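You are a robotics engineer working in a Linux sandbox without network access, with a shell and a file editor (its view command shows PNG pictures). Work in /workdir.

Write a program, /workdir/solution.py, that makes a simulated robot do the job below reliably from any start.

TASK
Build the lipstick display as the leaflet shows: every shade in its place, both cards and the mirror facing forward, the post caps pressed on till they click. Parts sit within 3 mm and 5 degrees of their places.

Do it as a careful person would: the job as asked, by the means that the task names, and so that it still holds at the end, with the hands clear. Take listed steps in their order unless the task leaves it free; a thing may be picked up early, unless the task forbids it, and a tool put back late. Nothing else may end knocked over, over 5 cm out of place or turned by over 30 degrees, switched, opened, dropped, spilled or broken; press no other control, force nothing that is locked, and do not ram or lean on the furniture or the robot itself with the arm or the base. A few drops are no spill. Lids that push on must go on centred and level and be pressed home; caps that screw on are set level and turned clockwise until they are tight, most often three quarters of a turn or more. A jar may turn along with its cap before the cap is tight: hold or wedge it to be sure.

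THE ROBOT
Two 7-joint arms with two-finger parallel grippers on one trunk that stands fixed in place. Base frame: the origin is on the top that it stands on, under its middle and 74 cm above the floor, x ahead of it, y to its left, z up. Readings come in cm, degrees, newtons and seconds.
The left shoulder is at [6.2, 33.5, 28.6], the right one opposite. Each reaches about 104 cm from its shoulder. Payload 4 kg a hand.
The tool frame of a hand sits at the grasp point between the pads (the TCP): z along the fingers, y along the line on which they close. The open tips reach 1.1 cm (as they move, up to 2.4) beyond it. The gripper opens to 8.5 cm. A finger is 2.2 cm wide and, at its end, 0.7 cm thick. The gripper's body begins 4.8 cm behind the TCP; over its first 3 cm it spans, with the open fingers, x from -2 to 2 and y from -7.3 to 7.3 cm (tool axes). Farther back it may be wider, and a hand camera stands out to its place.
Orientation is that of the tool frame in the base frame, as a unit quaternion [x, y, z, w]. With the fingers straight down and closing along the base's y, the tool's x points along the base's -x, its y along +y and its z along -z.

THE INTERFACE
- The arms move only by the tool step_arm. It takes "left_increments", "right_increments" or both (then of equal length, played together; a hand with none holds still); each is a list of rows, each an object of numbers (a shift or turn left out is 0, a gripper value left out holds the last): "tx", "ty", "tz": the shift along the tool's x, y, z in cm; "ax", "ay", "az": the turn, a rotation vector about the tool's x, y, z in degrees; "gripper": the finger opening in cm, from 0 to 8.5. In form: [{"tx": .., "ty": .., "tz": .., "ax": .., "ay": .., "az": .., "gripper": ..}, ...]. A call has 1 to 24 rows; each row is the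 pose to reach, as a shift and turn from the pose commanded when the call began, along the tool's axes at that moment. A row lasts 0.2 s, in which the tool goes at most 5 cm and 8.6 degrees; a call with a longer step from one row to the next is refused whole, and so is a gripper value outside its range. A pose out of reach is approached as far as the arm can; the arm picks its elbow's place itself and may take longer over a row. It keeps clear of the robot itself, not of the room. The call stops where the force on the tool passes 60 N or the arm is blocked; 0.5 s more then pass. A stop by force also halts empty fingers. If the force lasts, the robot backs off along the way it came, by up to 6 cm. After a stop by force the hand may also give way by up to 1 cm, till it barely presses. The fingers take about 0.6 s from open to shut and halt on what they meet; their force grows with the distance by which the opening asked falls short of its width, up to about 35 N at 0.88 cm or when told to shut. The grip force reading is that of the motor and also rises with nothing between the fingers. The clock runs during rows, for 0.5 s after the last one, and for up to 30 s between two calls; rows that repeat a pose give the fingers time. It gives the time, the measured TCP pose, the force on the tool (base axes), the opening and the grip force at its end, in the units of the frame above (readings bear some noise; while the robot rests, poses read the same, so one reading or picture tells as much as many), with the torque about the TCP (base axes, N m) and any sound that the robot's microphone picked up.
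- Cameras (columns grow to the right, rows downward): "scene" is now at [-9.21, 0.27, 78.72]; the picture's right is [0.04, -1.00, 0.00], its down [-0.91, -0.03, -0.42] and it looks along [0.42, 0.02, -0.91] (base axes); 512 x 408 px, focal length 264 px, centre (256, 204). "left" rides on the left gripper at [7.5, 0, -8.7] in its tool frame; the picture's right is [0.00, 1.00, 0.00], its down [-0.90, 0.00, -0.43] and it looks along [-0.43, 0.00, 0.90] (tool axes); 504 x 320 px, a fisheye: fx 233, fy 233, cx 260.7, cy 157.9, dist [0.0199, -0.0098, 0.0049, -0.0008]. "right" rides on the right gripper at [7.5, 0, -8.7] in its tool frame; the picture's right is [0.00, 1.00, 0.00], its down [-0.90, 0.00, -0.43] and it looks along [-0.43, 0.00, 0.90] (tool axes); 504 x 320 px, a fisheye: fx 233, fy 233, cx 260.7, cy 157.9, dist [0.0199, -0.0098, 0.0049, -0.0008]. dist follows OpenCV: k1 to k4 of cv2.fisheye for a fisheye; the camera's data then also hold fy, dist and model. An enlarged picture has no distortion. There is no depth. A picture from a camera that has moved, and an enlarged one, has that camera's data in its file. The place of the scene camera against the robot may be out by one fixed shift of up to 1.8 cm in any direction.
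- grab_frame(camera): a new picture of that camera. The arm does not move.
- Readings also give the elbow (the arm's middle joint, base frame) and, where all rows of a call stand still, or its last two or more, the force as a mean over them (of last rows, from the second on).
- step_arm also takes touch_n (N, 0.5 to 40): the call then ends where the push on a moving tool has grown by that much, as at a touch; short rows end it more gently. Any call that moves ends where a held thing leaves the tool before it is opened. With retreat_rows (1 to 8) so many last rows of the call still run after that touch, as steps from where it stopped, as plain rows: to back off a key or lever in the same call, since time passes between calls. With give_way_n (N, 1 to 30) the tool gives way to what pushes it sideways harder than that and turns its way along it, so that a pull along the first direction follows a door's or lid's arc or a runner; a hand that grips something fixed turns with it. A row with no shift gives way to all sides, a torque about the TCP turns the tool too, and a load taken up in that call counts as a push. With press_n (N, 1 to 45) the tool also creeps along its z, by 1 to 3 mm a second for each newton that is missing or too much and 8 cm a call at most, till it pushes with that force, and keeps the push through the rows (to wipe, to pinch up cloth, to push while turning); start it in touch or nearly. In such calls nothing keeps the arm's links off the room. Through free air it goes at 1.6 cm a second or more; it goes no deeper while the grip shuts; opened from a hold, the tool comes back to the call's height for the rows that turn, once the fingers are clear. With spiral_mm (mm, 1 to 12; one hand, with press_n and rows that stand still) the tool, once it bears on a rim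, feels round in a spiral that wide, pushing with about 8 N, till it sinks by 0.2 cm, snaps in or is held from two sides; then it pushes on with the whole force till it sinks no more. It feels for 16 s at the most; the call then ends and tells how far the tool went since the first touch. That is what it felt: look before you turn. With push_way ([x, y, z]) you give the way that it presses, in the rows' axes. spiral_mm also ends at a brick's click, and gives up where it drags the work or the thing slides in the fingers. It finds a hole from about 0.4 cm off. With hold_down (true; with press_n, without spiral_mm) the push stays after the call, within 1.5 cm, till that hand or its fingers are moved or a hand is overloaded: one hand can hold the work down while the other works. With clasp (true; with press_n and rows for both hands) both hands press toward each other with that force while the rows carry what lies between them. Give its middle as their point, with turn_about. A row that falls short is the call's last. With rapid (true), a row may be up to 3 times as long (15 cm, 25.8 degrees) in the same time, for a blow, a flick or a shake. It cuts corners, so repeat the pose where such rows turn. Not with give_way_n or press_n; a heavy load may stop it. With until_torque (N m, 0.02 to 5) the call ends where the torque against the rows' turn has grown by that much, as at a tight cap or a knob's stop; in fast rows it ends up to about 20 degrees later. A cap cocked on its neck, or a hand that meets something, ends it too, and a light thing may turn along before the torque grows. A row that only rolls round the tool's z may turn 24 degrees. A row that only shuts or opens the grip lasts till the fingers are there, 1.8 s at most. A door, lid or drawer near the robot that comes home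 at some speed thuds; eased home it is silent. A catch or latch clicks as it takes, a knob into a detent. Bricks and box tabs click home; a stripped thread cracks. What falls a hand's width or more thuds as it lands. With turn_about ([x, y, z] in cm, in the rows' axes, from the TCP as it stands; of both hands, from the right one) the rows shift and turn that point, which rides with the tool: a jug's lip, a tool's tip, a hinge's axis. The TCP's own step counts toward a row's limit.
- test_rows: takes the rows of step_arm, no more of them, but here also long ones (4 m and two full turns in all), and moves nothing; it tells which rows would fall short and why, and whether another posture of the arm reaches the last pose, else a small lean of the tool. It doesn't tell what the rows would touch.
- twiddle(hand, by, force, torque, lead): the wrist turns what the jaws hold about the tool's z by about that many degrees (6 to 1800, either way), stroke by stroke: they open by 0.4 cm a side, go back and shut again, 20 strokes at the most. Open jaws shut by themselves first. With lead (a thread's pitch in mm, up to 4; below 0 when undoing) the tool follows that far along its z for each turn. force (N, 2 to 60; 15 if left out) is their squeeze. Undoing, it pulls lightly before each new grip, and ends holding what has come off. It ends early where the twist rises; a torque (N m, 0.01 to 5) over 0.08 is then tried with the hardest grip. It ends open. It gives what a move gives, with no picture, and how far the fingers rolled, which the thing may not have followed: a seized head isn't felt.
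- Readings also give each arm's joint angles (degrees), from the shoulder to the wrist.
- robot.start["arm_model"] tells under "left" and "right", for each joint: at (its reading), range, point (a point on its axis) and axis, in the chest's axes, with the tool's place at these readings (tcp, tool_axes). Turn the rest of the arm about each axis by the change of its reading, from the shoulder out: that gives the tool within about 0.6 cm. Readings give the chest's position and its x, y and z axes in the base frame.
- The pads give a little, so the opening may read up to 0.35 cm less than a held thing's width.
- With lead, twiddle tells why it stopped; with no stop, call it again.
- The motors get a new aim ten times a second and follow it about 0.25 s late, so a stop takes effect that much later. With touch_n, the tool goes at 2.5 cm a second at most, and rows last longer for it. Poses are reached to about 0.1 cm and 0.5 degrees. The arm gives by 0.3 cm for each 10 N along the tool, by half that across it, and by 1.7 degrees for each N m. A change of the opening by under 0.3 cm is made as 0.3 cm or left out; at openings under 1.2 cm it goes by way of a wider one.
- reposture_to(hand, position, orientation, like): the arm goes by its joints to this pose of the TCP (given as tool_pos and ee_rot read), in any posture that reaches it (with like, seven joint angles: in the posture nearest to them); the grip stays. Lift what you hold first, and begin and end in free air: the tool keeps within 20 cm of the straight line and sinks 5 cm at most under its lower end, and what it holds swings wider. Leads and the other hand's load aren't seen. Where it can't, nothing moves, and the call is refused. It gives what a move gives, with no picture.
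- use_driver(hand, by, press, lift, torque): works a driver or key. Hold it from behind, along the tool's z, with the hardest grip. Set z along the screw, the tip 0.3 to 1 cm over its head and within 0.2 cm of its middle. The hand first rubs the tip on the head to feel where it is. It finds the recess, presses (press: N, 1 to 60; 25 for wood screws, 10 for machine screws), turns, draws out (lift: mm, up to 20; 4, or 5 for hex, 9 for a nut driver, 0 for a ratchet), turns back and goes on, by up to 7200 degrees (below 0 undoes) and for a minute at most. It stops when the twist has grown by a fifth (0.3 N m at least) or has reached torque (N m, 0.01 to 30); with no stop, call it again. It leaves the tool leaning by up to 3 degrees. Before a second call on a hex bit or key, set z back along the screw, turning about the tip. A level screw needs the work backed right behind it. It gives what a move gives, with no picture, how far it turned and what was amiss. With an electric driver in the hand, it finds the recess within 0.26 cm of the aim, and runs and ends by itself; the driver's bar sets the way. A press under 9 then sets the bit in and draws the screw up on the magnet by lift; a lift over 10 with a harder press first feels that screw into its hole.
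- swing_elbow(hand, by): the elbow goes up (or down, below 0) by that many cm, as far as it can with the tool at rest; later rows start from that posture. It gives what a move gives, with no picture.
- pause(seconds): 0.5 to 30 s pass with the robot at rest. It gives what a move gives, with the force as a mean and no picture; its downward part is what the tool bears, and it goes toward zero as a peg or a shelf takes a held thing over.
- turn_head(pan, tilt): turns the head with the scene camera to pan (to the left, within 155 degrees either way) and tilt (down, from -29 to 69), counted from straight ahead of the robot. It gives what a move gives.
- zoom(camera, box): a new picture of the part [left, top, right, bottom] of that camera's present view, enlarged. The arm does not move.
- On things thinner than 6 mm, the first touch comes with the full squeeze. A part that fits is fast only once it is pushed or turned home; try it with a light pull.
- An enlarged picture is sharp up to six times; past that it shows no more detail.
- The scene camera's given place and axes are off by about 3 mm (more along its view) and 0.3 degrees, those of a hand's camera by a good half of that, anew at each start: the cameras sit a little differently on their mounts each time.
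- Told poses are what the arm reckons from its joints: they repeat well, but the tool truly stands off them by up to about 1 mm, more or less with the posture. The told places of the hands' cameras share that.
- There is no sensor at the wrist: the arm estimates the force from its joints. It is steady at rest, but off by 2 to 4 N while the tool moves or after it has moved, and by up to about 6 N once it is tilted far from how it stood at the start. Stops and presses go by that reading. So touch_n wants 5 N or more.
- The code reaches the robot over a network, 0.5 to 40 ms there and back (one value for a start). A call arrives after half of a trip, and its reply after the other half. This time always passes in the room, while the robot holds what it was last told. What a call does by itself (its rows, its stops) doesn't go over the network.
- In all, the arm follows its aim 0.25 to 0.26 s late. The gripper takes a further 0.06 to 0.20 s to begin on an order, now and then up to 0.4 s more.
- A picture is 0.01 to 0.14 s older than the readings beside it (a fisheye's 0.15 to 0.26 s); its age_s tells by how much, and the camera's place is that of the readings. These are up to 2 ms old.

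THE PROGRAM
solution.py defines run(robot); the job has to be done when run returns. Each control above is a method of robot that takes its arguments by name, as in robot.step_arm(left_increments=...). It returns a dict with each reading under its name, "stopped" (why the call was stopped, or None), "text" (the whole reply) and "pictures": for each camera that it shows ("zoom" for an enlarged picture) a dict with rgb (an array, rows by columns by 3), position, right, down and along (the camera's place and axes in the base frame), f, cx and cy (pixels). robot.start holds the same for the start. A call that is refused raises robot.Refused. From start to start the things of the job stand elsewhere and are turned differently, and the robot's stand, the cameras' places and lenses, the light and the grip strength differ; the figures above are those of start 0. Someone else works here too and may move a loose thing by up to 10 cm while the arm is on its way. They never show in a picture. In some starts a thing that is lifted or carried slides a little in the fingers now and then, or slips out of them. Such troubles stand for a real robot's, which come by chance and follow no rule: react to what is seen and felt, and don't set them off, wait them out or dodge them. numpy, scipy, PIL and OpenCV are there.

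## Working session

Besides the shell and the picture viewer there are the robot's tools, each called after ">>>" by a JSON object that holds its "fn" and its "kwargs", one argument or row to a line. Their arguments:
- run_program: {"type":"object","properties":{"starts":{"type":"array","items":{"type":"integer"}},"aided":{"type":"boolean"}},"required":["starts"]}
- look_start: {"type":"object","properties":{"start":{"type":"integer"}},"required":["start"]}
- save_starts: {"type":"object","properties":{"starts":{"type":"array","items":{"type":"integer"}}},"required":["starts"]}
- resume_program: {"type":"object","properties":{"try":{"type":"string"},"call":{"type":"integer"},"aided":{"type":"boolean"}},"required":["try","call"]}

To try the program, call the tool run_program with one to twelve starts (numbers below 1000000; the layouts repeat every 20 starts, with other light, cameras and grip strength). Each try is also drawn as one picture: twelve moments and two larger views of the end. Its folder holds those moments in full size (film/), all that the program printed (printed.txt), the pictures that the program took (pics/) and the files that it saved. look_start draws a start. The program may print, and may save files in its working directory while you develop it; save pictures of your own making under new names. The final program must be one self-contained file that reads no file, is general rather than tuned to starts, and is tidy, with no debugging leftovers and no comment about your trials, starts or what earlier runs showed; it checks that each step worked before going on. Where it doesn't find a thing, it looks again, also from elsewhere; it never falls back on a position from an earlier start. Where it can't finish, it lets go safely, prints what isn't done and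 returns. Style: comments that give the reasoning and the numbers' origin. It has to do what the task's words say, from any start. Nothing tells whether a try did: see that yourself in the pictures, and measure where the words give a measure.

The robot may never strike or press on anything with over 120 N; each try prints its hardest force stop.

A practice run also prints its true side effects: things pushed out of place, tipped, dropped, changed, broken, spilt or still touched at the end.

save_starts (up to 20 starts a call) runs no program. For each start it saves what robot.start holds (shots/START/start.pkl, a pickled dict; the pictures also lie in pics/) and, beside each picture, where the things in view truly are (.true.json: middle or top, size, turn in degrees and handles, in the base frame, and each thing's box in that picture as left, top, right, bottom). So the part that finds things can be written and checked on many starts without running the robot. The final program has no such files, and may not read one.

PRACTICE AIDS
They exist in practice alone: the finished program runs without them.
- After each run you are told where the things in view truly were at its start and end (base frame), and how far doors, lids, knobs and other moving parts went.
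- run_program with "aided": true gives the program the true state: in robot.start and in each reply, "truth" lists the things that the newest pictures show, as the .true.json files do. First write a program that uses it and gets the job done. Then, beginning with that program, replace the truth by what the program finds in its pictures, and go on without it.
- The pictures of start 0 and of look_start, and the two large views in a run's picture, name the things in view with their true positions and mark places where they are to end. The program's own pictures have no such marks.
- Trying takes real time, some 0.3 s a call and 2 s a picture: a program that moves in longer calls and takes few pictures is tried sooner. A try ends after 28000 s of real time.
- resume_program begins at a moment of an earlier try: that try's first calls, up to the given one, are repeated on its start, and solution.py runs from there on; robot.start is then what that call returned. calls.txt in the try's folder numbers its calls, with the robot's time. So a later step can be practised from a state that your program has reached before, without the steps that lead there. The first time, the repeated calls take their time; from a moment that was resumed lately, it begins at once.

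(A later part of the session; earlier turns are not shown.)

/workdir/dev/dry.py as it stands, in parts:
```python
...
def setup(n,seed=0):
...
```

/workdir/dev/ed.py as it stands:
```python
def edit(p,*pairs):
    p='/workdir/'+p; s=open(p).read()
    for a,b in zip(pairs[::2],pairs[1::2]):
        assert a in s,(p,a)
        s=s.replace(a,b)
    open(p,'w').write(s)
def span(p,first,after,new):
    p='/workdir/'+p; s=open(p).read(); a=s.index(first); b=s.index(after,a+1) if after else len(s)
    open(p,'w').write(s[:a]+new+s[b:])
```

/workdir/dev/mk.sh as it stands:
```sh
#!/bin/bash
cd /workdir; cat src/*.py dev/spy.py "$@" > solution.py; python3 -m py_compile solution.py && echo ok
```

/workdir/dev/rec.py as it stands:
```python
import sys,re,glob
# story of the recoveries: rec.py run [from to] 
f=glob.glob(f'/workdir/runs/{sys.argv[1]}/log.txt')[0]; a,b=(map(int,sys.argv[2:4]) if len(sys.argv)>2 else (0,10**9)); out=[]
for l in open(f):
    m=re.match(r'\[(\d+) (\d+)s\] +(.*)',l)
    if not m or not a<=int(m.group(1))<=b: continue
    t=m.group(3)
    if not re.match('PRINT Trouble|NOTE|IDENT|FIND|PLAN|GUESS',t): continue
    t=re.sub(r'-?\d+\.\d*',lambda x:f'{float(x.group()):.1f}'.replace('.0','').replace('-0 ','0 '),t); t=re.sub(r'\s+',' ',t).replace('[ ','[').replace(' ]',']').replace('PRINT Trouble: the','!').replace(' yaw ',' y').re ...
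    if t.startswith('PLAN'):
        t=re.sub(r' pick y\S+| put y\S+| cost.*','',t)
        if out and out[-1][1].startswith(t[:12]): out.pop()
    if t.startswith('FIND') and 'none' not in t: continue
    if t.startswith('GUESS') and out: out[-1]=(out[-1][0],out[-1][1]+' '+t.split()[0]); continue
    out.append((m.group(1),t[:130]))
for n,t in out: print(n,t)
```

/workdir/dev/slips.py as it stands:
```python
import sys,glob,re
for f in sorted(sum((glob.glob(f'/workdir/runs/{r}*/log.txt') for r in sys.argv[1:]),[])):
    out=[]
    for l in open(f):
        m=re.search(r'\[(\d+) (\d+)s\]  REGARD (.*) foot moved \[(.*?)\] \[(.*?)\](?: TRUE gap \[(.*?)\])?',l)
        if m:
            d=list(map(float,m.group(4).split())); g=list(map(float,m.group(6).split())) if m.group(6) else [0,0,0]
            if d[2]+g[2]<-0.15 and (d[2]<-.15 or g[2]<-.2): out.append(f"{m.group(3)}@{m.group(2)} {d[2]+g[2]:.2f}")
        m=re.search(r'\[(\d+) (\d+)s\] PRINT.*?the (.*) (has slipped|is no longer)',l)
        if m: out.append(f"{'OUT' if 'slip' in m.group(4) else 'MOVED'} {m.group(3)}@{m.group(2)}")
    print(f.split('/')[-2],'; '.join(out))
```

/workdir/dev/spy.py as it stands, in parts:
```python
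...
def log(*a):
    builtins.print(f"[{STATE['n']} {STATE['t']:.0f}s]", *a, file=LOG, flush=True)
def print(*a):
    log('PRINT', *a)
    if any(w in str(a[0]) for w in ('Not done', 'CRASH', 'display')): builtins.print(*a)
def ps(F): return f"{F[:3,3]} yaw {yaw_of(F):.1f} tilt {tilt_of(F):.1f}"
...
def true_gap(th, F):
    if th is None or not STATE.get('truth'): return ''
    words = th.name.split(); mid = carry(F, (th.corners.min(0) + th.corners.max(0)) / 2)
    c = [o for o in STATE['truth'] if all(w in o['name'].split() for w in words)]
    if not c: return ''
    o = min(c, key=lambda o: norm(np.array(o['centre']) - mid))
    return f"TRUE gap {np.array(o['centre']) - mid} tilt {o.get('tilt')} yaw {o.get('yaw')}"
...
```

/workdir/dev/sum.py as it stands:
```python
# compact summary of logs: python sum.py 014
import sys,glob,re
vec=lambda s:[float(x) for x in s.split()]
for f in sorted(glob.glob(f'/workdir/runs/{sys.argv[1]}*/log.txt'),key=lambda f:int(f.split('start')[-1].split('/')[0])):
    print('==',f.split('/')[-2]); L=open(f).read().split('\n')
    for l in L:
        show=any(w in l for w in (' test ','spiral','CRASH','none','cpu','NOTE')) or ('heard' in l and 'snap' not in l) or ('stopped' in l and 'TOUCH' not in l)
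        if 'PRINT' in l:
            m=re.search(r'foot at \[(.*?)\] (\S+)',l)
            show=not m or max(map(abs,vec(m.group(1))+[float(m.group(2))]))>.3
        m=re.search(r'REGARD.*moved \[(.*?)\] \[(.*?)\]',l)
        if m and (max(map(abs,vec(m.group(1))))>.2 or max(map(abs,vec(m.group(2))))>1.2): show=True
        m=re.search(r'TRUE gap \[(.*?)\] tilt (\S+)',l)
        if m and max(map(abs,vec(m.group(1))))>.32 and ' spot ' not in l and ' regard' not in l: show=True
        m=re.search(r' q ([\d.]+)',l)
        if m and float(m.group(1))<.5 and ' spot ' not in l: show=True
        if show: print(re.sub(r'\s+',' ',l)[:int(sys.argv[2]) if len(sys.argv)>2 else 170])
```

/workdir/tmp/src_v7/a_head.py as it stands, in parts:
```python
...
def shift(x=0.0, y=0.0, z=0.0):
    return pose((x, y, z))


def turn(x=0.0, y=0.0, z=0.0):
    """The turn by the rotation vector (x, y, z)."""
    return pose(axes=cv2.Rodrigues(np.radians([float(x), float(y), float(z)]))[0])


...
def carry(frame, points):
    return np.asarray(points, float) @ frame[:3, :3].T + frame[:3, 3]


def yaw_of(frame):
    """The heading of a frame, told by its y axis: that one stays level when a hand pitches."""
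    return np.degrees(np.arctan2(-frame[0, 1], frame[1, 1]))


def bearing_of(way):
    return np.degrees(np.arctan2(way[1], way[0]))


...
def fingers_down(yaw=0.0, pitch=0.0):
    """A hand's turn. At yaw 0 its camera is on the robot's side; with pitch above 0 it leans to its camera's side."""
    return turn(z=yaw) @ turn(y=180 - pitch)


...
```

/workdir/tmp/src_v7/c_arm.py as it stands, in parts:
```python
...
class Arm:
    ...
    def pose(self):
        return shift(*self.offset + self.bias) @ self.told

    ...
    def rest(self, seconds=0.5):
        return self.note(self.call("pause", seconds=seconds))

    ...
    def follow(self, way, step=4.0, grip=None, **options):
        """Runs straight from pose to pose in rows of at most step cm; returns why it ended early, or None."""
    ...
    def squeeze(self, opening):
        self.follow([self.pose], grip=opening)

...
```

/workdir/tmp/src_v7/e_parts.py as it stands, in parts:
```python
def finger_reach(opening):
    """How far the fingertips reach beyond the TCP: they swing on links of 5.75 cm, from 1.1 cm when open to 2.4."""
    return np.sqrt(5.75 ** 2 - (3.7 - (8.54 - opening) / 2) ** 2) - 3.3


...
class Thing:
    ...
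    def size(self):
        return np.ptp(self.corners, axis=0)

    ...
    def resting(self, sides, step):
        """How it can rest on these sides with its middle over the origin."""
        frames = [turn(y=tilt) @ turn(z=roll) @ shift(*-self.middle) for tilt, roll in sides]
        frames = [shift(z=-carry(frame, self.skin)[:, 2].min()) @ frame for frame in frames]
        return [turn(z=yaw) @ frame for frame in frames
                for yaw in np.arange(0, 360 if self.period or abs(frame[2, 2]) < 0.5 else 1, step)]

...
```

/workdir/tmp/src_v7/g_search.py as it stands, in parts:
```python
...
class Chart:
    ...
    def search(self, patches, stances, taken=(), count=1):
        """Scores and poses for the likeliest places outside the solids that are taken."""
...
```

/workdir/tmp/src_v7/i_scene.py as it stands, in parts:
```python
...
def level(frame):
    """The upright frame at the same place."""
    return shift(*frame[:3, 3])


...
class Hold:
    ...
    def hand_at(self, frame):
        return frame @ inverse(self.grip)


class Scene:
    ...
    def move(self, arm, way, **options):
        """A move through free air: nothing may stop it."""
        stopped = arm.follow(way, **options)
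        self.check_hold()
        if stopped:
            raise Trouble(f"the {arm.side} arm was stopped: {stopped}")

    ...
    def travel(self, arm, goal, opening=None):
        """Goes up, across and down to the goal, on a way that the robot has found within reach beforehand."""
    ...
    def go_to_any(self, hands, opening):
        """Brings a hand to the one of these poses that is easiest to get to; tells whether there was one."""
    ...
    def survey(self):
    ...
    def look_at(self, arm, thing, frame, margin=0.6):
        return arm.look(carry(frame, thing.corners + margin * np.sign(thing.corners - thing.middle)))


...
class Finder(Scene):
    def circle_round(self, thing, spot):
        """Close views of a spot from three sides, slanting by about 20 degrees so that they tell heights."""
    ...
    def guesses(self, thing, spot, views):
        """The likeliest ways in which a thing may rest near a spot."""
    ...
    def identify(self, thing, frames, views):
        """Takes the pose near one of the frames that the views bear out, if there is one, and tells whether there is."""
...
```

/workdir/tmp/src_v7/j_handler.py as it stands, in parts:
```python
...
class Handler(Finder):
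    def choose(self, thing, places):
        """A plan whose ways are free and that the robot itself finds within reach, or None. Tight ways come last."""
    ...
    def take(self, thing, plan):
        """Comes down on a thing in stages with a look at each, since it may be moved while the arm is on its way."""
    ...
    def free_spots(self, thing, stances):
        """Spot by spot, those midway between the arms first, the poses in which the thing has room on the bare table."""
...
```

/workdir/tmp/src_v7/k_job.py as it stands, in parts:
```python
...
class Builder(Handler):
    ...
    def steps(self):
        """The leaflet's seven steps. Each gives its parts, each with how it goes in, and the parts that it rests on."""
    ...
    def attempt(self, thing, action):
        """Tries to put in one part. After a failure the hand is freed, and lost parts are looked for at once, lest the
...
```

>>> {"fn": "run_program", "kwargs": {
  "starts": [36,37,38,39],
  "aided": true
}}

```text
start 36: the program ran to its end; ended at 1339 s after 1132 calls; force stops 0; side effects: none; picture: runs/027_start36/film.png
truly, at the start (base frame, cm): grooved post middle [42.0, 40.0, 8.9], turned -90.0 degrees; grooved post middle [42.0, 34.0, 8.9], turned -90.0 degrees; header card middle [46.3, 31.5, 4.0], turned -90.0 degrees; shade strip middle [37.7, 31.5, 2.4], turned -90.0 degrees; round mirror middle [42.0, 24.5, 6.6], turned -90.0 degrees; gloss riser middle [61.9, 30.6, 2.2], turned 118.0 degrees; wand pot middle [30.2, 26.1, 3.4], turned -129.0 degrees; red tester lipstick middle [13.7, -26.0, 3.6], turned -91.0 degrees; orange tester lipstick middle [15.5, -4.3, 3.6], turned -104.0 degrees; pink tester lipstick middle [28.9, -21.0, 3.6], turned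 -112.0 degrees; purple tester lipstick middle [21.5, -15.5, 3.6], turned 87.0 degrees; beige tester lipstick middle [15.6, 1.1, 3.6], turned -59.0 degrees; brown tester lipstick middle [19.2, -38.2, 3.6], turned -163.0 degrees; pink tester gloss middle [30.7, -37.5, 3.9], turned -65.0 degrees; orange tester gloss middle [36.0, -36.2, 3.9], turned -83.0 degrees; red tester gloss middle [42.0, -21.7, 3.9], turned -99.0 degrees
truly, at the end (base frame, cm): grooved post middle [39.2, 10.5, 9.2], turned -90.0 degrees; grooved post middle [39.2, -12.5, 9.2], turned 90.0 degrees; header card middle [39.1, -1.1, 13.1], turned -90.0 degrees; shade strip middle [25.6, -1.1, 2.7], turned -90.0 degrees; round mirror middle [32.9, -13.8, 6.9], turned -90.0 degrees; gloss riser middle [34.0, -1.0, 3.0], turned 90.0 degrees; wand pot middle [33.0, 11.9, 4.2], turned 5.0 degrees; red tester lipstick middle [28.8, 8.1, 4.4], turned -31.0 degrees; orange tester lipstick middle [28.8, 4.4, 4.4], turned -75.0 degrees; pink tester lipstick middle [28.9, 0.7, 4.4], turned -157.0 degrees; purple tester lipstick middle [28.7, -2.8, 4.4], turned 162.0 degrees; beige tester lipstick middle [28.8, -6.4, 4.4], turned -14.0 degrees; brown tester lipstick middle [28.8, -10.0, 4.4], turned -28.0 degrees; pink tester gloss middle [34.0, 5.0, 7.3], turned -90.0 degrees; orange tester gloss middle [33.9, 1.0, 7.3], turned -90.0 degrees; red tester gloss middle [34.1, -3.0, 7.3], turned -90.0 degrees
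The display is built.

start 37: the program ran to its end; ended at 1305 s after 1120 calls; force stops 0; side effects: none; picture: runs/027_start37/film.png
truly, at the start (base frame, cm): grooved post middle [42.0, 40.0, 8.9], turned -90.0 degrees; grooved post middle [42.0, 34.0, 8.9], turned -90.0 degrees; header card middle [46.3, 31.5, 4.0], turned -90.0 degrees; shade strip middle [37.7, 31.5, 2.4], turned -90.0 degrees; round mirror middle [42.0, 24.5, 6.6], turned -90.0 degrees; gloss riser middle [44.9, 49.9, 2.2], turned 164.0 degrees; wand pot middle [47.4, 8.8, 3.4], turned -109.0 degrees; red tester lipstick middle [34.1, -34.3, 3.6], turned -9.0 degrees; orange tester lipstick middle [17.0, -23.3, 3.6], turned -173.0 degrees; pink tester lipstick middle [33.0, -44.3, 3.6], turned 137.0 degrees; purple tester lipstick middle [30.6, -38.6, 3.6], turned 118.0 degrees; beige tester lipstick middle [33.0, -51.8, 3.6], turned -85.0 degrees; brown tester lipstick middle [54.0, 2.5, 3.6], turned 160.0 degrees; pink tester gloss middle [37.0, -40.0, 3.9], turned -92.0 degrees; orange tester gloss middle [44.2, -46.4, 3.9], turned -72.0 degrees; red tester gloss middle [39.6, -24.0, 3.9], turned -88.0 degrees
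truly, at the end (base frame, cm): grooved post middle [39.2, 10.5, 9.2], turned -90.0 degrees; grooved post middle [39.2, -12.5, 9.2], turned 90.0 degrees; header card middle [39.3, -1.1, 13.1], turned -90.0 degrees; shade strip middle [25.7, -1.0, 2.7], turned -90.0 degrees; round mirror middle [33.0, -13.9, 6.9], turned -90.0 degrees; gloss riser middle [34.0, -1.1, 3.0], turned 90.0 degrees; wand pot middle [33.1, 11.7, 4.2], turned -49.0 degrees; red tester lipstick middle [28.8, 8.0, 4.4], turned 96.0 degrees; orange tester lipstick middle [28.8, 4.4, 4.4], turned -98.0 degrees; pink tester lipstick middle [28.9, 0.7, 4.4], turned -103.0 degrees; purple tester lipstick middle [28.8, -2.7, 4.4], turned -108.0 degrees; beige tester lipstick middle [28.7, -6.4, 4.4], turned 65.0 degrees; brown tester lipstick middle [28.9, -9.9, 4.4], turned -50.0 degrees; pink tester gloss middle [34.1, 5.0, 7.3], turned -90.0 degrees; orange tester gloss middle [34.0, 1.0, 7.3], turned -89.0 degrees; red tester gloss middle [34.0, -3.1, 7.3], turned -90.0 degrees
The display is built.

start 38: the program ran to its end; ended at 1607 s after 1419 calls; force stops 0; side effects: none; picture: runs/027_start38/film.png
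truly, at the start (base frame, cm): grooved post middle [42.0, 35.0, 8.9], turned -90.0 degrees; grooved post middle [42.0, 29.0, 8.9], turned -90.0 degrees; header card middle [46.3, 26.5, 4.0], turned -90.0 degrees; shade strip middle [37.7, 26.5, 2.4], turned -90.0 degrees; round mirror middle [42.0, 19.5, 6.6], turned -90.0 degrees; gloss riser middle [29.3, 29.1, 2.2], turned 84.0 degrees; wand pot middle [11.1, -4.6, 3.4], turned -148.0 degrees; red tester lipstick middle [29.4, -29.8, 3.6], turned 127.0 degrees; orange tester lipstick middle [36.0, -49.0, 3.6], turned -3.0 degrees; pink tester lipstick middle [30.9, -37.3, 3.6], turned 32.0 degrees; purple tester lipstick middle [35.1, -60.9, 3.6], turned -147.0 degrees; beige tester lipstick middle [16.8, -4.1, 3.6], turned 46.0 degrees; brown tester lipstick middle [47.3, -10.6, 3.6], turned -140.0 degrees; pink tester gloss middle [45.5, -43.9, 3.9], turned -93.0 degrees; orange tester gloss middle [41.8, -48.4, 3.9], turned -91.0 degrees; red tester gloss middle [34.9, -26.5, 3.9], turned -62.0 degrees
truly, at the end (base frame, cm): grooved post middle [39.2, 5.5, 9.2], turned -90.0 degrees; grooved post middle [39.2, -17.5, 9.2], turned 90.0 degrees; header card middle [39.1, -6.1, 13.1], turned -90.0 degrees; shade strip middle [25.7, -6.1, 2.7], turned -90.0 degrees; round mirror middle [33.0, -18.8, 6.9], turned -90.0 degrees; gloss riser middle [34.0, -6.0, 3.0], turned 90.0 degrees; wand pot middle [33.0, 6.9, 4.2], turned -44.0 degrees; red tester lipstick middle [28.8, 3.1, 4.4], turned -158.0 degrees; orange tester lipstick middle [28.8, -0.6, 4.4], turned 162.0 degrees; pink tester lipstick middle [28.8, -4.2, 4.4], turned -178.0 degrees; purple tester lipstick middle [28.9, -7.8, 4.4], turned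 -56.0 degrees; beige tester lipstick middle [28.8, -11.4, 4.4], turned 16.0 degrees; brown tester lipstick middle [28.8, -15.0, 4.4], turned -50.0 degrees; pink tester gloss middle [34.0, 0.0, 7.3], turned -89.0 degrees; orange tester gloss middle [34.0, -3.9, 7.3], turned -89.0 degrees; red tester gloss middle [34.0, -7.9, 7.3], turned -90.0 degrees
The display is built.

start 39: the program ran to its end; ended at 1328 s after 1137 calls; force stops 0; side effects: none; picture: runs/027_start39/film.png
truly, at the start (base frame, cm): grooved post middle [42.0, 50.0, 8.9], turned -90.0 degrees; grooved post middle [42.0, 44.0, 8.9], turned -90.0 degrees; header card middle [46.3, 41.5, 4.0], turned -90.0 degrees; shade strip middle [37.7, 41.5, 2.4], turned -90.0 degrees; round mirror middle [42.0, 34.5, 6.6], turned -90.0 degrees; gloss riser middle [12.8, 51.3, 2.2], turned -174.0 degrees; wand pot middle [49.6, 14.0, 3.4], turned -25.0 degrees; red tester lipstick middle [12.3, 3.8, 3.6], turned -37.0 degrees; orange tester lipstick middle [18.0, 5.8, 3.6], turned 132.0 degrees; pink tester lipstick middle [26.6, -35.4, 3.6], turned -126.0 degrees; purple tester lipstick middle [16.6, -0.7, 3.6], turned -115.0 degrees; beige tester lipstick middle [24.8, -26.3, 3.6], turned 36.0 degrees; brown tester lipstick middle [26.9, -13.0, 3.6], turned -165.0 degrees; pink tester gloss middle [30.7, -18.3, 3.9], turned -119.0 degrees; orange tester gloss middle [33.5, -32.8, 3.9], turned -117.0 degrees; red tester gloss middle [33.4, -11.6, 3.9], turned -127.0 degrees
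truly, at the end (base frame, cm): grooved post middle [39.2, 20.5, 9.2], turned -90.0 degrees; grooved post middle [39.2, -2.5, 9.2], turned 90.0 degrees; header card middle [39.3, 9.0, 13.1], turned -90.0 degrees; shade strip middle [25.7, 9.0, 2.7], turned -90.0 degrees; round mirror middle [33.0, -3.8, 6.9], turned -90.0 degrees; gloss riser middle [34.0, 9.0, 3.0], turned 90.0 degrees; wand pot middle [32.9, 21.8, 4.2], turned 125.0 degrees; red tester lipstick middle [28.8, 18.1, 4.4], turned 37.0 degrees; orange tester lipstick middle [28.7, 14.4, 4.4], turned 72.0 degrees; pink tester lipstick middle [28.9, 10.8, 4.4], turned 175.0 degrees; purple tester lipstick middle [28.7, 7.2, 4.4], turned -100.0 degrees; beige tester lipstick middle [28.7, 3.6, 4.4], turned 141.0 degrees; brown tester lipstick middle [28.8, -0.1, 4.4], turned -90.0 degrees; pink tester gloss middle [34.0, 15.0, 7.3], turned -90.0 degrees; orange tester gloss middle [34.0, 10.9, 7.3], turned -90.0 degrees; red tester gloss middle [34.0, 7.0, 7.3], turned -90.0 degrees
The display is built.
```

```bash
cd /workdir; python3 dev/slips.py 027; python3 dev/sum.py 027 | head -60; grep -h "TRAVEL off" runs/027*/log.txt | head; python3 dev/rec.py 027_start38 | grep -v "^[0-9]* PLAN" | head -20
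```

```text
027_start36 
027_start37 
027_start38 post@368 -0.23; OUT post cap@491; OUT gloss riser@855; shade strip@1222 -0.64; purple lipstick@1500 -0.20
027_start39 
== 027_start36
[272 265s] fit#13 likeliest wand pot d [0.8 0.11 0. ] [0. 0. 0.] q 0.42 TRUE gap [-15.4 70.59 0. ] tilt 0 yaw -129.0
[272 265s] fit#14 likeliest wand pot d [0.48 0.75 0. ] [0. 0. 0.] q 0.26 TRUE gap [-39.48 84.95 0. ] tilt 0 yaw -129.0
[384 426s] PRINT header card levelled at [ 0.13 -0.07 -0.05] 0.02
[498 565s] fit#80 sight post cap d [ 0.07 -0.09 0. ] [0. 0. 0.] q 0.49 
[565 650s] fit#95 best_of d [-0.53 0.07 -0.27] [ 0.27 11.37 -0.13] q 0.41 
[757 888s] REGARD mirror foot moved [ 0. 0.04 -0.43] [-0.12 -0.01 -0.04] TRUE gap [-0.06 -0.02 0.34] tilt 0 yaw -90.0
[764 896s] REGARD mirror foot moved [ 0.02 -0.01 -0.08] [-0.08 -0.01 -0.02] TRUE gap [-0.01 -0.08 0.46] tilt 0 yaw -90.0
[764 896s] PRINT mirror foot at [-0.04 0.01 -0.44] -0.43
[812 959s] PRINT shade strip levelled at [-0.02 -0.02 0.03] -0.0
[1132 1339s] PRINT The display is built.
[1132 1339s] cpu 51 MB 579
== 027_start37
[273 257s] fit#13 likeliest wand pot d [0.63 0.43 0. ] [0. 0. 0.] q 0.33 TRUE gap [1.17 0.17 0. ] tilt 0 yaw -109.0
[384 412s] PRINT header card levelled at [ 0.04 -0.03 -0.05] 0.0
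[564 629s] fit#94 best_of d [-0.1 0.03 -0.35] [0.5 5.31 0.04] q 0.36 
[720 814s] fit#146 sight purple gloss d [0.02 0.01 0. ] [0. 0. 0.] q 0.49 
[812 934s] PRINT shade strip levelled at [ 0.06 0.02 -0.03] -0.02
[862 984s] REGARD wand pot foot moved [ 0.07 -0.02 0.13] [ 0.13 -1.4 -0.06] TRUE gap [ 0.11 -0.03 -0.07] tilt 0 yaw -49.0
[1120 1305s] PRINT The display is built.
[1120 1305s] cpu 52 MB 585
== 027_start38
[341 368s] REGARD post foot moved [ 0.08 0.01 -0.28] [ 0.01 -0.25 0. ] TRUE gap [0.11 0.05 0.05] tilt 0 yaw 90.0
[387 426s] PRINT header card levelled at [ 0.01 -0.05 0. ] 0.0
[433 480s] fit#57 regard/lower post cap d [-0. 0.02 -0.07] [-0.01 0. -0. ] q 0.36 
[433 480s] fit#58 regard/lower post cap d [ 0. 0. -0.98] [0. 0. 0.] q 0.36 
[433 480s] fit#59 regard/lower post cap d [-0. 0.02 -1.01] [ 0.01 0. -0. ] q 0.35 
[436 482s] fit#60 regard/lower post cap d [ 0. 0.11 -0.01] [-0.02 -0. 0. ] q 0.28 
[436 482s] fit#61 regard/lower post cap d [0. 0. 0.43] [0. 0. 0.] q 0.4 
[436 482s] fit#62 regard/lower post cap d [0. 0.05 0.47] [ 0.01 -0. 0. ] q 0.4 
[436 482s] REGARD post cap foot moved [0.01 0.09 0.46] [-0.04 -0.12 0.07] 
[442 488s] fit#64 regard/sink post cap d [ 0. -0.04 -0.04] [ 0.01 -0. -0. ] q 0.32 
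[442 488s] fit#65 regard/sink post cap d [0. 0. 0.21] [0. 0. 0.] q 0.43 
[442 488s] fit#66 regard/sink post cap d [ 0. -0.02 0.19] [-0.01 0. 0. ] q 0.4 
[442 488s] PRINT post cap foot at [ 0.01 -0.01 1.1 ] 1.1
[445 491s] PRINT Trouble: the post cap has slipped out of the fingers.
[449 493s] step l 4 {} pos [28.6 12.96 26.83] F [-0.4 -1.3 0.5] [ 0.13 -0.04 -0.07] w 8.52 0.0 | heard: thud HEARD
[746 802s] fit#92 sight post cap d [-0.05 0.07 0. ] [0. 0. 0.] q 0.47 
[793 855s] step r 24 {} pos [31.18 24.44 23.48] F [-0.5 1.2 0.1] [-0.27 -0.19 -0.12] w 0.0 35.0 | heard: thud / stopped in row 9 (right hand): the held thing left the too
[793 855s] PRINT Trouble: the gloss riser has slipped out of the fingers.
[861 934s] fit#111 best_of d [ 0.16 0.05 -0.42] [0.28 3.55 0.22] q 0.37 
[1104 1222s] REGARD shade strip foot moved [-0. -0.03 0. ] [ 0.1 -0.03 -0.18] TRUE gap [ 0.04 -0.13 -0.64] tilt 5 yaw -90.0
[1109 1228s] PRINT shade strip levelled at [0.04 0.06 0.46] 0.04
[1168 1300s] REGARD wand pot foot moved [-0.18 -0.01 -0.09] [ 0.03 2.45 -0.05] TRUE gap [0.07 0.05 0.13] tilt 1 yaw -43.0
[1320 1500s] REGARD purple lipstick foot moved [-0.04 -0.04 -0.27] [-0.34 0.11 0.02] TRUE gap [0.05 0.05 0.07] tilt 0 yaw -56.0
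[1419 1607s] PRINT The display is built.
[1419 1607s] cpu 62 MB 600
== 027_start39
[274 261s] fit#13 likeliest wand pot d [0.81 0.76 0. ] [0. 0. 0.] q 0.34 TRUE gap [ 0.79 -0.16 0. ] tilt 0 yaw -25.0
[274 261s] fit#14 likeliest wand pot d [0. 0. 0.] [0. 0. 0.] q 0.0 TRUE gap [-21.8 36. 0. ] tilt 0 yaw -25.0
[286 291s] fit#19 take post d [0.02 0. 0. ] [0. 0. 0.31] q 0.81 TRUE gap [-0.34 0.25 0.05] tilt 0 yaw -90.0
[325 336s] fit#33 take post d [ 0.03 -0.08 0. ] [ 0. 0. -0.19] q 0.73 TRUE gap [-0.34 0.37 0.05] tilt 0 yaw -90.0
[329 338s] fit#34 take post d [-0.05 -0.01 0. ] [0. 0. 0.] q 0.78 TRUE gap [-0.28 0.38 0.05] tilt 0 yaw -90.0
[384 414s] PRINT header card levelled at [ 0.04 -0.02 0.01] 0.02
[551 611s] fit#95 best_of d [ 0.12 0.03 -0.23] [ 2.17 5.39 -0.26] q 0.36 
[765 890s] REGARD mirror foot moved [-0.02 -0.04 -0.31] [-0.35 -0.07 0.06] TRUE gap [-0.15 0. 0.33] tilt 1 yaw -90.0
[768 892s] REGARD mirror foot moved [ 0.03 -0.06 -0.11] [-0.21 -0.11 -0.12] TRUE gap [-0.14 0.05 0.43] tilt 0 yaw -89.0
[775 900s] REGARD mirror foot moved [ 0.01 -0.02 -0.08] [-0.16 -0.05 -0.02] TRUE gap [-0.21 0.03 0.51] tilt 0 yaw -90.0
[775 900s] PRINT mirror foot at [ 0.04 0.02 -0.49] -0.49
[816 954s] PRINT shade strip levelled at [-0.02 -0.04 -0.03] -0.0
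445 ! post cap has slipped out of the fingers.
469 IDENT#0 post cap 3 2 [39.1 5.5 16.8] y90 t0 -> False
617 IDENT#1 post cap 3 10 [36 -9.9 3.6] y180 t90 -> False
650 IDENT#2 post cap 3 10 [44.9 9.6 0] y-0 t0 -> [44.9 9.5 -0.1] y-0 t1.6 
793 ! gloss riser has slipped out of the fingers.
825 IDENT#3 gloss riser 3 1 [31.2 24.4 0] y174.7 t1.2 -> [31.2 24.1 -0] y1.7 t1.2 gap [0 -0 0] t0 y92
```

```bash
cd /workdir; awk -F'[][ ]' '$2>=408 && $2<=449' runs/027_start38/log.txt | cut -c1-200; cat dev/vf.py
```

```text
[413 456s]  fit#53 take post cap d [-0.06  0.01  0.  ] [0. 0. 0.] q 0.81 
[415 460s]  step l 13 {'touch_n': 8} pos [51.31 -1.93  5.75] F [-0.7 -0.9  0.6] [0.1  0.08 0.01] w 4.4 0.1 |  
[417 461s]  fit#54 take post cap d [-0.   -0.02  0.  ] [0. 0. 0.] q 0.8 
[419 464s]  step l 7 {'touch_n': 8} pos [51.32 -1.95  2.46] F [-1.9 -0.7  0. ] [ 0.03 -0.32  0.  ] w 4.4 0.1 |  
[421 465s]  fit#55 take post cap d [-0.01  0.01  0.  ] [0. 0. 0.] q 0.76 
[423 467s]  step l 1 {} pos [51.3  -2.04  2.5 ] F [-1.7 -1.1 -0.4] [ 0.33 -0.11  0.03] w 2.36 42.7 |  
[425 468s]  fit#56 take post cap d [-0.03 -0.07  0.  ] [0. 0. 0.] q 0.76 
[433 480s]  fit#57 regard/lower post cap d [-0.    0.02 -0.07] [-0.01  0.   -0.  ] q 0.36 
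[433 480s]  fit#58 regard/lower post cap d [ 0.    0.   -0.98] [0. 0. 0.] q 0.36 
[433 480s]  fit#59 regard/lower post cap d [-0.    0.02 -1.01] [ 0.01  0.   -0.  ] q 0.35 
[433 480s]  REGARD post cap foot moved [ 0.   -0.02  0.02] [-0.01  0.02  0.05] 
[436 482s]  fit#60 regard/lower post cap d [ 0.    0.11 -0.01] [-0.02 -0.    0.  ] q 0.28 
[436 482s]  fit#61 regard/lower post cap d [0.   0.   0.43] [0. 0. 0.] q 0.4 
[436 482s]  fit#62 regard/lower post cap d [0.   0.05 0.47] [ 0.01 -0.    0.  ] q 0.4 
[436 482s]  REGARD post cap foot moved [0.01 0.09 0.46] [-0.04 -0.12  0.07] 
[437 482s]  fit#63 sight post cap d [ 0.   -0.06  0.  ] [0. 0. 0.] q 0.66 
[440 486s]  step l 11 {'touch_n': 6} pos [39.29  5.4  19.73] F [ 0.  -0.3  0.2] [0.02 0.09 0.04] w 2.16 33.4 | stopped in row 9 (left hand): TOUCH 
[442 488s]  fit#64 regard/sink post cap d [ 0.   -0.04 -0.04] [ 0.01 -0.   -0.  ] q 0.32 
[442 488s]  fit#65 regard/sink post cap d [0.   0.   0.21] [0. 0. 0.] q 0.43 
[442 488s]  fit#66 regard/sink post cap d [ 0.   -0.02  0.19] [-0.01  0.    0.  ] q 0.4 
[442 488s]  REGARD post cap foot moved [ 0.01 -0.02  0.19] [-0.02 -0.01  0.06] 
[442 488s] PRINT post cap foot at [ 0.01 -0.01  1.1 ] 1.1
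[445 491s] PRINT Trouble: the post cap has slipped out of the fingers.
[445 491s] CIRCLE post cap [39.14  5.54]
[449 493s]  step l 4 {} pos [28.6  12.96 26.83] F [-0.4 -1.3  0.5] [ 0.13 -0.04 -0.07] w 8.52 0.0 | heard: thud HEARD
# view fits:  python vf.py run_dir cols scale i j k ...
from sv import *
def load(run):
    F=pickle.load(open(glob.glob(f'{ROOT}/runs/{run}*/fits.pkl')[0],'rb'))
    for f in F:
        f['solids']=[Solid(*s) for s in f['solids']]; f['screens']=[Solid(*s) for s in f['screens']]; f['views']=[unpack(v) for v in f['views']]
    return F
def show(f,i,size=420,k=0,frame=None,plain=False):
    v=f['views'][k]; s=size/max(v.rgb.shape[:2])
    im=draw(v,f['solids'],f['result'] if frame is None else frame,s,screens=f['screens']) if not plain else cv2.resize(u8(255*(v.rgb/255)**.75),None,fx=s,fy=s,interpolation=cv2.INTER_CUBIC)
    cv2.putText(im,f"{i} {f['who']} {f['name']} {f['q']:.2f}",(3,12),0,.42,(255,255,0),1,cv2.LINE_AA); return im
if __name__=='__main__':
    F=load(sys.argv[1]); ids=sys.argv[4:]
    save(tile([show(F[int(i.rstrip('p'))],i,int(sys.argv[3]),plain=i.endswith('p')) for i in ids],int(sys.argv[2])),'a.png')
```

```bash
cd /workdir/dev; rm -f ../tmp/a.png; python3 vf.py 027_start38 4 380 55 56 57 60 64 57p 60p 64p; grep -h "regard/.*post cap" ../runs/027*/log.txt | awk '{print $NF}' | tr '\n' ' '
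```

```text
0.71 0.71 0.71 0.76 0.73 0.74 0.74 0.74 0.72 0.92 0.91 0.92 0.92 0.91 0.92 0.89 0.89 0.9 0.89 0.89 0.89 0.88 0.88 0.88 0.8 0.79 0.79 0.88 0.89 0.89 0.88 0.88 0.88 0.86 0.85 0.87 0.36 0.36 0.35 0.28 0.4 0.4 0.32 0.43 0.4 0.85 0.84 0.85 0.86 0.86 0.87 0.78 0.8 0.79 0.89 0.89 0.9 0.9 0.9 0.9 0.91 0.9 0.9 0.55 0.54 0.55 0.57 0.57 0.57 0.64 0.64 0.62 0.67 0.66 0.67 0.67 0.64 0.65 0.63 0.62 0.62 
```

View /workdir/tmp/a.png

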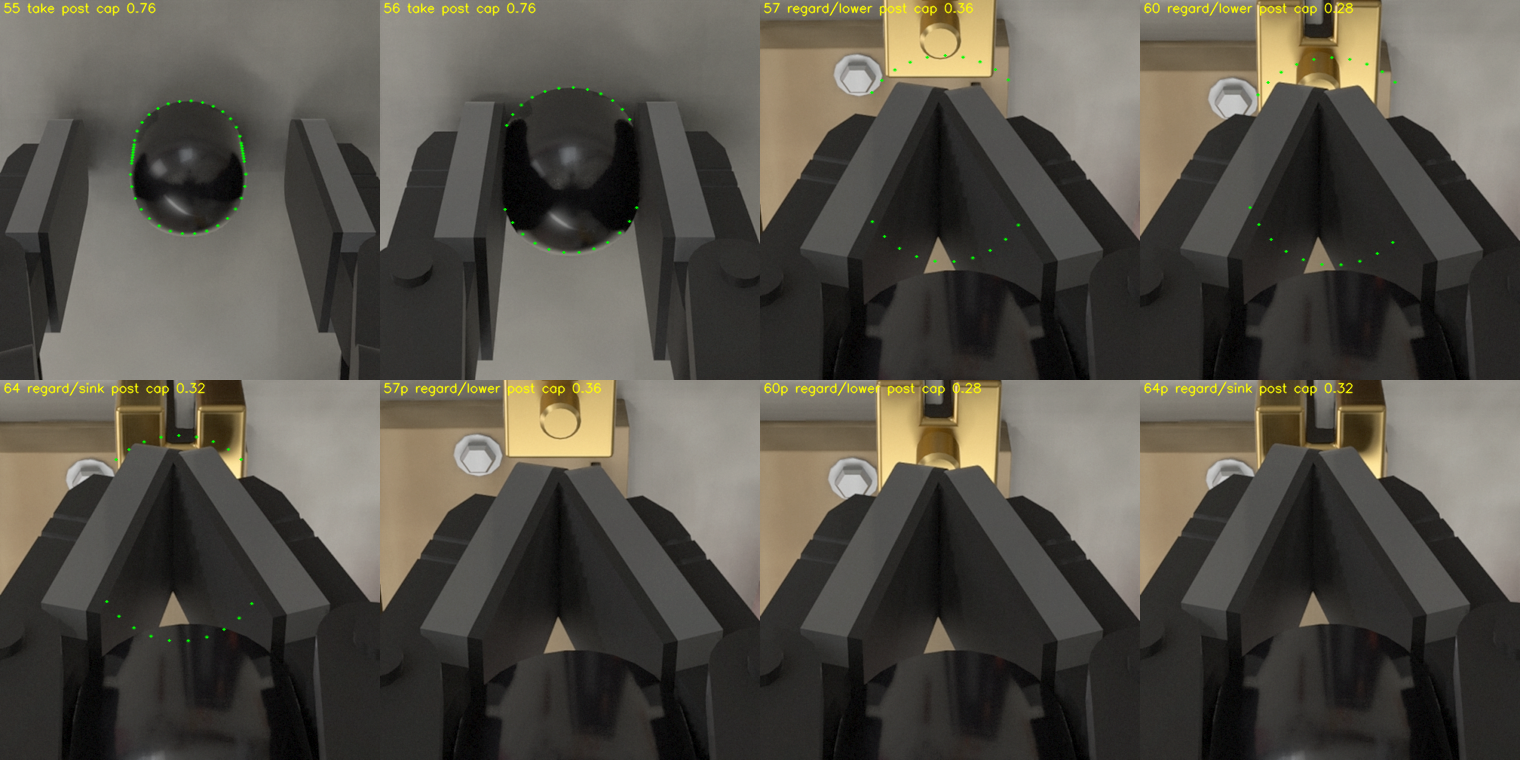

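```bash
cd /workdir; python3 - <<'E'
import glob,re,collections,numpy as np
D=collections.defaultdict(list)
for f in sorted(glob.glob('runs/02[0-7]*/log.txt')):
    cur=[]
    for l in open(f):
        m=re.search(r'\[(\d+) .*regard/(\w+) (.*?) d .* q ([\d.]+)',l)
        if m: cur.append(m)
        elif 'REGARD' in l and cur:
            m=cur[0]; D[m.group(3).split()[-1],m.group(2)].append((max(float(x.group(4)) for x in cur),f.split('/')[1],m.group(1))); cur=[]
for k,v in sorted(D.items()):
    v.sort(); print(k,len(v),'median',v[len(v)//2][0],[f'{a} {b[1:3]}_{b[9:]}@{c}' for a,b,c in v[:4]])
E
```

```text
('cap', 'lower') 64 median 0.88 ['0.36 27_38@433', '0.4 27_38@436', '0.55 27_39@431', '0.57 27_39@434']
('cap', 'set_down') 7 median 0.54 ['0.31 26_5@4369', '0.37 26_5@4335', '0.54 20_8@470', '0.54 20_8@575']
('cap', 'sink') 32 median 0.84 ['0.43 27_38@442', '0.63 27_39@497', '0.64 27_39@441', '0.73 22_26@423']
('card', 'lower') 86 median 0.7 ['0.26 23_20@591', '0.32 23_20@398', '0.38 23_20@417', '0.41 23_20@563']
('card', 'set_down') 1 median 0.56 ['0.56 23_20@1029']
('card', 'sink') 75 median 0.57 ['0.29 23_20@390', '0.34 23_20@409', '0.35 23_20@387', '0.35 23_20@406']
('gloss', 'lower') 142 median 0.88 ['0.77 27_38@977', '0.79 20_8@1464', '0.79 27_38@938', '0.8 21_30@609']
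('gloss', 'set_down') 12 median 0.85 ['0.76 26_5@1497', '0.78 26_5@1541', '0.78 26_8@721', '0.8 22_4@602']
('gloss', 'sink') 71 median 0.93 ['0.0 20_8@1471', '0.0 21_26@669', '0.0 21_30@658', '0.0 22_26@626']
('lipstick', 'lower') 204 median 0.84 ['0.67 21_30@1010', '0.68 21_30@1013', '0.72 22_4@1011', '0.72 23_24@1096']
('lipstick', 'set_down') 10 median 0.68 ['0.54 26_8@1656', '0.56 26_8@1782', '0.61 26_1@2462', '0.65 26_1@2236']
('lipstick', 'sink') 102 median 0.85 ['0.65 23_35@1069', '0.71 21_30@1020', '0.72 27_36@908', '0.75 21_30@885']
('mirror', 'lower') 38 median 0.85 ['0.58 26_1@2415', '0.65 26_1@2418', '0.71 22_28@788', '0.72 22_26@775']
('mirror', 'set_down') 2 median 0.57 ['0.52 26_8@1070', '0.57 26_1@1559']
('mirror', 'sink') 19 median 0.87 ['0.57 26_1@2425', '0.71 22_28@798', '0.75 22_26@785', '0.79 21_30@736']
('post', 'lower') 92 median 0.83 ['0.53 23_33@292', '0.54 23_33@295', '0.75 21_26@318', '0.75 21_26@321']
('post', 'set_down') 4 median 0.88 ['0.74 26_8@1919', '0.84 26_8@1963', '0.88 26_2@664', '0.93 26_5@638']
('post', 'sink') 48 median 0.82 ['0.75 21_30@286', '0.76 21_26@328', '0.76 21_30@327', '0.79 22_26@332']
('pot', 'lower') 34 median 0.87 ['0.7 21_31@809', '0.73 27_37@855', '0.74 27_37@852', '0.75 21_31@806']
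('pot', 'set_down') 4 median 0.78 ['0.57 26_8@3300', '0.59 20_1@1434', '0.78 23_35@850', '0.78 26_8@3374']
('pot', 'sink') 17 median 0.83 ['0.72 21_31@816', '0.75 22_26@880', '0.75 27_37@862', '0.78 21_26@920']
('riser', 'set_down') 3 median 0.71 ['0.7 21_26@584', '0.71 22_26@540', '0.73 26_5@1255']
('riser', 'set_riser') 24 median 0.85 ['0.61 20_1@552', '0.77 23_33@543', '0.77 27_39@544', '0.8 23_20@1220']
('strip', 'lower') 34 median 0.86 ['0.63 23_20@1456', '0.63 23_20@1463', '0.67 27_38@1104', '0.72 23_24@862']
('strip', 'sink') 17 median 0.8 ['0.59 23_20@1470', '0.66 23_24@876', '0.67 27_38@1121', '0.72 21_31@777']
```

```bash
cd /workdir/dev; cat > exp_card.py <<'E'


def build(self):
    self.survey()
    for thing in (self.strip, self.header):
        spots = self.free_spots(thing, thing.resting([(90, 0)], 90))
        flat = next(spots)[0]
        place = shift(*carry(flat, thing.middle)[:2]) @ turn(z=yaw_of(flat)) @ shift(x=-thing.size[2] / 2)
        plan = self.choose(thing, [place]); self.take(thing, plan)
        arm = plan.arm; hold = self.hold
        self.travel(arm, hold.hand_at(shift(z=0.5) @ plan.place @ turn(y=20)))
        self.hold = None; arm.squeeze(8.5); arm.follow([shift(z=12) @ arm.pose]); thing.pose = flat
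        V = self.circle_round(thing, carry(flat, thing.middle)[:2])
        ok = self.identify(thing, self.guesses(thing, carry(flat, thing.middle)[:2], V), V)
        log('NOTE', ok, ps(thing.pose), true_gap(thing, thing.pose))
        if not ok: continue
        w = thing.size[2]; mid = level(thing.pose @ shift(*thing.middle)) @ turn(z=bearing_of(thing.pose[:3, 1])); mid[2, 3] = 0
        hands = [mid @ shift(z=0.06 + finger_reach(w)) @ fingers_down(yaw) for yaw in (0, 180)]
        self.go_to_any([shift(z=10) @ h for h in hands], w + 1.0); arm = self.working; hand = shift(z=-10) @ arm.pose
        self.move(arm, [shift(z=1) @ hand]); self.move(arm, [hand], step=0.2); arm.rest()
        self.look_at(arm, thing, thing.pose); arm.squeeze(w - 0.15); arm.rest(); log('NOTE', arm.width, arm.reply['text'][-600:])
        self.move(arm, [shift(z=5) @ hand], step=0.5); arm.rest(2); self.look_at(arm, thing, shift(z=5) @ thing.pose); log('NOTE lifted', arm.width, true_gap(thing, thing.pose))
        if thing is self.header: arm.squeeze(0); arm.rest(2); self.look_at(arm, thing, shift(z=5) @ thing.pose); log('NOTE hard', arm.width, true_gap(thing, thing.pose))
        self.move(arm, [hand], step=0.5); arm.squeeze(w + 1); self.move(arm, [shift(z=12) @ hand])
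Builder.build = build
E
./mk.sh dev/exp_card.py
```

```text
ok
```

>>> {"fn": "run_program", "kwargs": {
  "starts": [37],
  "aided": true
}}

```text
start 37: the program ran to its end; ended at 263 s after 275 calls; force stops 0; side effects: none; picture: runs/028_start37/film.png
truly, at the start (base frame, cm): grooved post middle [42.0, 40.0, 8.9], turned -90.0 degrees; grooved post middle [42.0, 34.0, 8.9], turned -90.0 degrees; header card middle [46.3, 31.5, 4.0], turned -90.0 degrees; shade strip middle [37.7, 31.5, 2.4], turned -90.0 degrees; round mirror middle [42.0, 24.5, 6.6], turned -90.0 degrees; gloss riser middle [44.9, 49.9, 2.2], turned 164.0 degrees; wand pot middle [47.4, 8.8, 3.4], turned -109.0 degrees; red tester lipstick middle [34.1, -34.3, 3.6], turned -9.0 degrees; orange tester lipstick middle [17.0, -23.3, 3.6], turned -173.0 degrees; pink tester lipstick middle [33.0, -44.3, 3.6], turned 137.0 degrees; purple tester lipstick middle [30.6, -38.6, 3.6], turned 118.0 degrees; beige tester lipstick middle [33.0, -51.8, 3.6], turned -85.0 degrees; brown tester lipstick middle [54.0, 2.5, 3.6], turned 160.0 degrees; pink tester gloss middle [37.0, -40.0, 3.9], turned -92.0 degrees; orange tester gloss middle [44.2, -46.4, 3.9], turned -72.0 degrees; red tester gloss middle [39.6, -24.0, 3.9], turned -88.0 degrees
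truly, at the end (base frame, cm): grooved post middle [42.0, 40.0, 8.9], turned -90.0 degrees; grooved post middle [42.0, 34.0, 8.9], turned -90.0 degrees; header card middle [46.3, 31.5, 4.0], turned -90.0 degrees; shade strip middle [37.7, 31.5, 2.4], turned -90.0 degrees; round mirror middle [42.0, 24.5, 6.6], turned -90.0 degrees; gloss riser middle [44.9, 49.9, 2.2], turned 164.0 degrees; wand pot middle [47.4, 8.8, 3.4], turned -109.0 degrees; red tester lipstick middle [34.1, -34.3, 3.6], turned -9.0 degrees; orange tester lipstick middle [17.0, -23.3, 3.6], turned -173.0 degrees; pink tester lipstick middle [33.0, -44.3, 3.6], turned 137.0 degrees; purple tester lipstick middle [30.6, -38.6, 3.6], turned 118.0 degrees; beige tester lipstick middle [33.0, -51.8, 3.6], turned -85.0 degrees; brown tester lipstick middle [54.0, 2.5, 3.6], turned 160.0 degrees; pink tester gloss middle [37.0, -40.0, 3.9], turned -92.0 degrees; orange tester gloss middle [44.2, -46.4, 3.9], turned -72.0 degrees; red tester gloss middle [39.6, -24.0, 3.9], turned -88.0 degrees
CRASH Traceback (most recent call last):
  File "solution.py", line 1952, in run
    try: _run(Spy(robot))
         ~~~~^^^^^^^^^^^^
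  File "solution.py", line 1866, in run
    builder.build()
    ~~~~~~~~~~~~~^^
  File "solution.py", line 1990, in build
    plan = self.choose(thing, [place]); self.take(thing, plan)
                                        ~~~~~~~~~^^^^^^^^^^^^^
  File "solution.py", line 1533, in take
    arm, grasp = plan.arm, plan.spin @ plan.grasp.hand
                 ^^^^^^^^
AttributeError: 'NoneType' object has no attribute 'arm'
```

```bash
cd /workdir/dev; python3 - <<'E'
from ed import *
span('dev/exp_card.py','        flat = next(spots)[0]','        arm = plan.arm','''        for poses in spots:
            places = [shift(*carry(flat, thing.middle)[:2]) @ turn(z=yaw_of(flat)) @ shift(x=-thing.size[2] / 2) for flat in poses]
            if plan := self.choose(thing, places): break
        flat = next(f for f, p in zip(poses, places) if p is plan.place); self.take(thing, plan)
''')
E
./mk.sh dev/exp_card.py
```

```text
ok
```

>>> {"fn": "run_program", "kwargs": {
  "starts": [37],
  "aided": true
}}

```text
start 37: the program ran to its end; ended at 261 s after 273 calls; force stops 0; side effects: none; picture: runs/029_start37/film.png
truly, at the start (base frame, cm): grooved post middle [42.0, 40.0, 8.9], turned -90.0 degrees; grooved post middle [42.0, 34.0, 8.9], turned -90.0 degrees; header card middle [46.3, 31.5, 4.0], turned -90.0 degrees; shade strip middle [37.7, 31.5, 2.4], turned -90.0 degrees; round mirror middle [42.0, 24.5, 6.6], turned -90.0 degrees; gloss riser middle [44.9, 49.9, 2.2], turned 164.0 degrees; wand pot middle [47.4, 8.8, 3.4], turned -109.0 degrees; red tester lipstick middle [34.1, -34.3, 3.6], turned -9.0 degrees; orange tester lipstick middle [17.0, -23.3, 3.6], turned -173.0 degrees; pink tester lipstick middle [33.0, -44.3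, 3.6], turned 137.0 degrees; purple tester lipstick middle [30.6, -38.6, 3.6], turned 118.0 degrees; beige tester lipstick middle [33.0, -51.8, 3.6], turned -85.0 degrees; brown tester lipstick middle [54.0, 2.5, 3.6], turned 160.0 degrees; pink tester gloss middle [37.0, -40.0, 3.9], turned -92.0 degrees; orange tester gloss middle [44.2, -46.4, 3.9], turned -72.0 degrees; red tester gloss middle [39.6, -24.0, 3.9], turned -88.0 degrees
truly, at the end (base frame, cm): grooved post middle [42.0, 40.0, 8.9], turned -90.0 degrees; grooved post middle [42.0, 34.0, 8.9], turned -90.0 degrees; header card middle [46.3, 31.5, 4.0], turned -90.0 degrees; shade strip middle [37.7, 31.5, 2.4], turned -90.0 degrees; round mirror middle [42.0, 24.5, 6.6], turned -90.0 degrees; gloss riser middle [44.9, 49.9, 2.2], turned 164.0 degrees; wand pot middle [47.4, 8.8, 3.4], turned -109.0 degrees; red tester lipstick middle [34.1, -34.3, 3.6], turned -9.0 degrees; orange tester lipstick middle [17.0, -23.3, 3.6], turned -173.0 degrees; pink tester lipstick middle [33.0, -44.3, 3.6], turned 137.0 degrees; purple tester lipstick middle [30.6, -38.6, 3.6], turned 118.0 degrees; beige tester lipstick middle [33.0, -51.8, 3.6], turned -85.0 degrees; brown tester lipstick middle [54.0, 2.5, 3.6], turned 160.0 degrees; pink tester gloss middle [37.0, -40.0, 3.9], turned -92.0 degrees; orange tester gloss middle [44.2, -46.4, 3.9], turned -72.0 degrees; red tester gloss middle [39.6, -24.0, 3.9], turned -88.0 degrees
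CRASH Traceback (most recent call last):
  File "solution.py", line 1952, in run
    try: _run(Spy(robot))
         ~~~~^^^^^^^^^^^^
  File "solution.py", line 1866, in run
    builder.build()
    ~~~~~~~~~~~~~^^
  File "solution.py", line 1991, in build
    flat = next(f for f, p in zip(poses, places) if p is plan.place); self.take(thing, plan)
  File "solution.py", line 1991, in <genexpr>
    flat = next(f for f, p in zip(poses, places) if p is plan.place); self.take(thing, plan)
                                                         ^^^^^^^^^^
AttributeError: 'NoneType' object has no attribute 'place'
```

```bash
cd /workdir/dev; python3 - <<'E'
from ed import *
edit('dev/exp_card.py','''    for thing in (self.strip, self.header):
''','''    for thing, action in next(self.steps())[0].items(): self.attempt(thing, action)
    for thing in (self.header, self.strip):
''')
E
cat > t7.py <<'E'
from dry import *
b=setup(17)
for k in (0,1):
  if k:
    for thing, action in next(b.steps())[0].items(): b.attempt(thing, action)
  for thing in (b.header,b.strip):
    plan=None;n=0
    for poses in b.free_spots(thing, thing.resting([(90, 0)], 90)):
        n+=1;places = [shift(*carry(flat, thing.middle)[:2]) @ turn(z=yaw_of(flat)) @ shift(x=-thing.size[2] / 2) for flat in poses]
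        if plan := b.choose(thing, places): break
    print(k,thing.name,n,plan and plan.place[:3,3])
E
python3 t7.py; ./mk.sh dev/exp_card.py
```

```text
0 header card 2 [30.5 30.   0. ]
0 shade strip 7 None
1 header card 2 [30.5 30.   0. ]
1 shade strip 1 [22.  21.9  0. ]
ok
```

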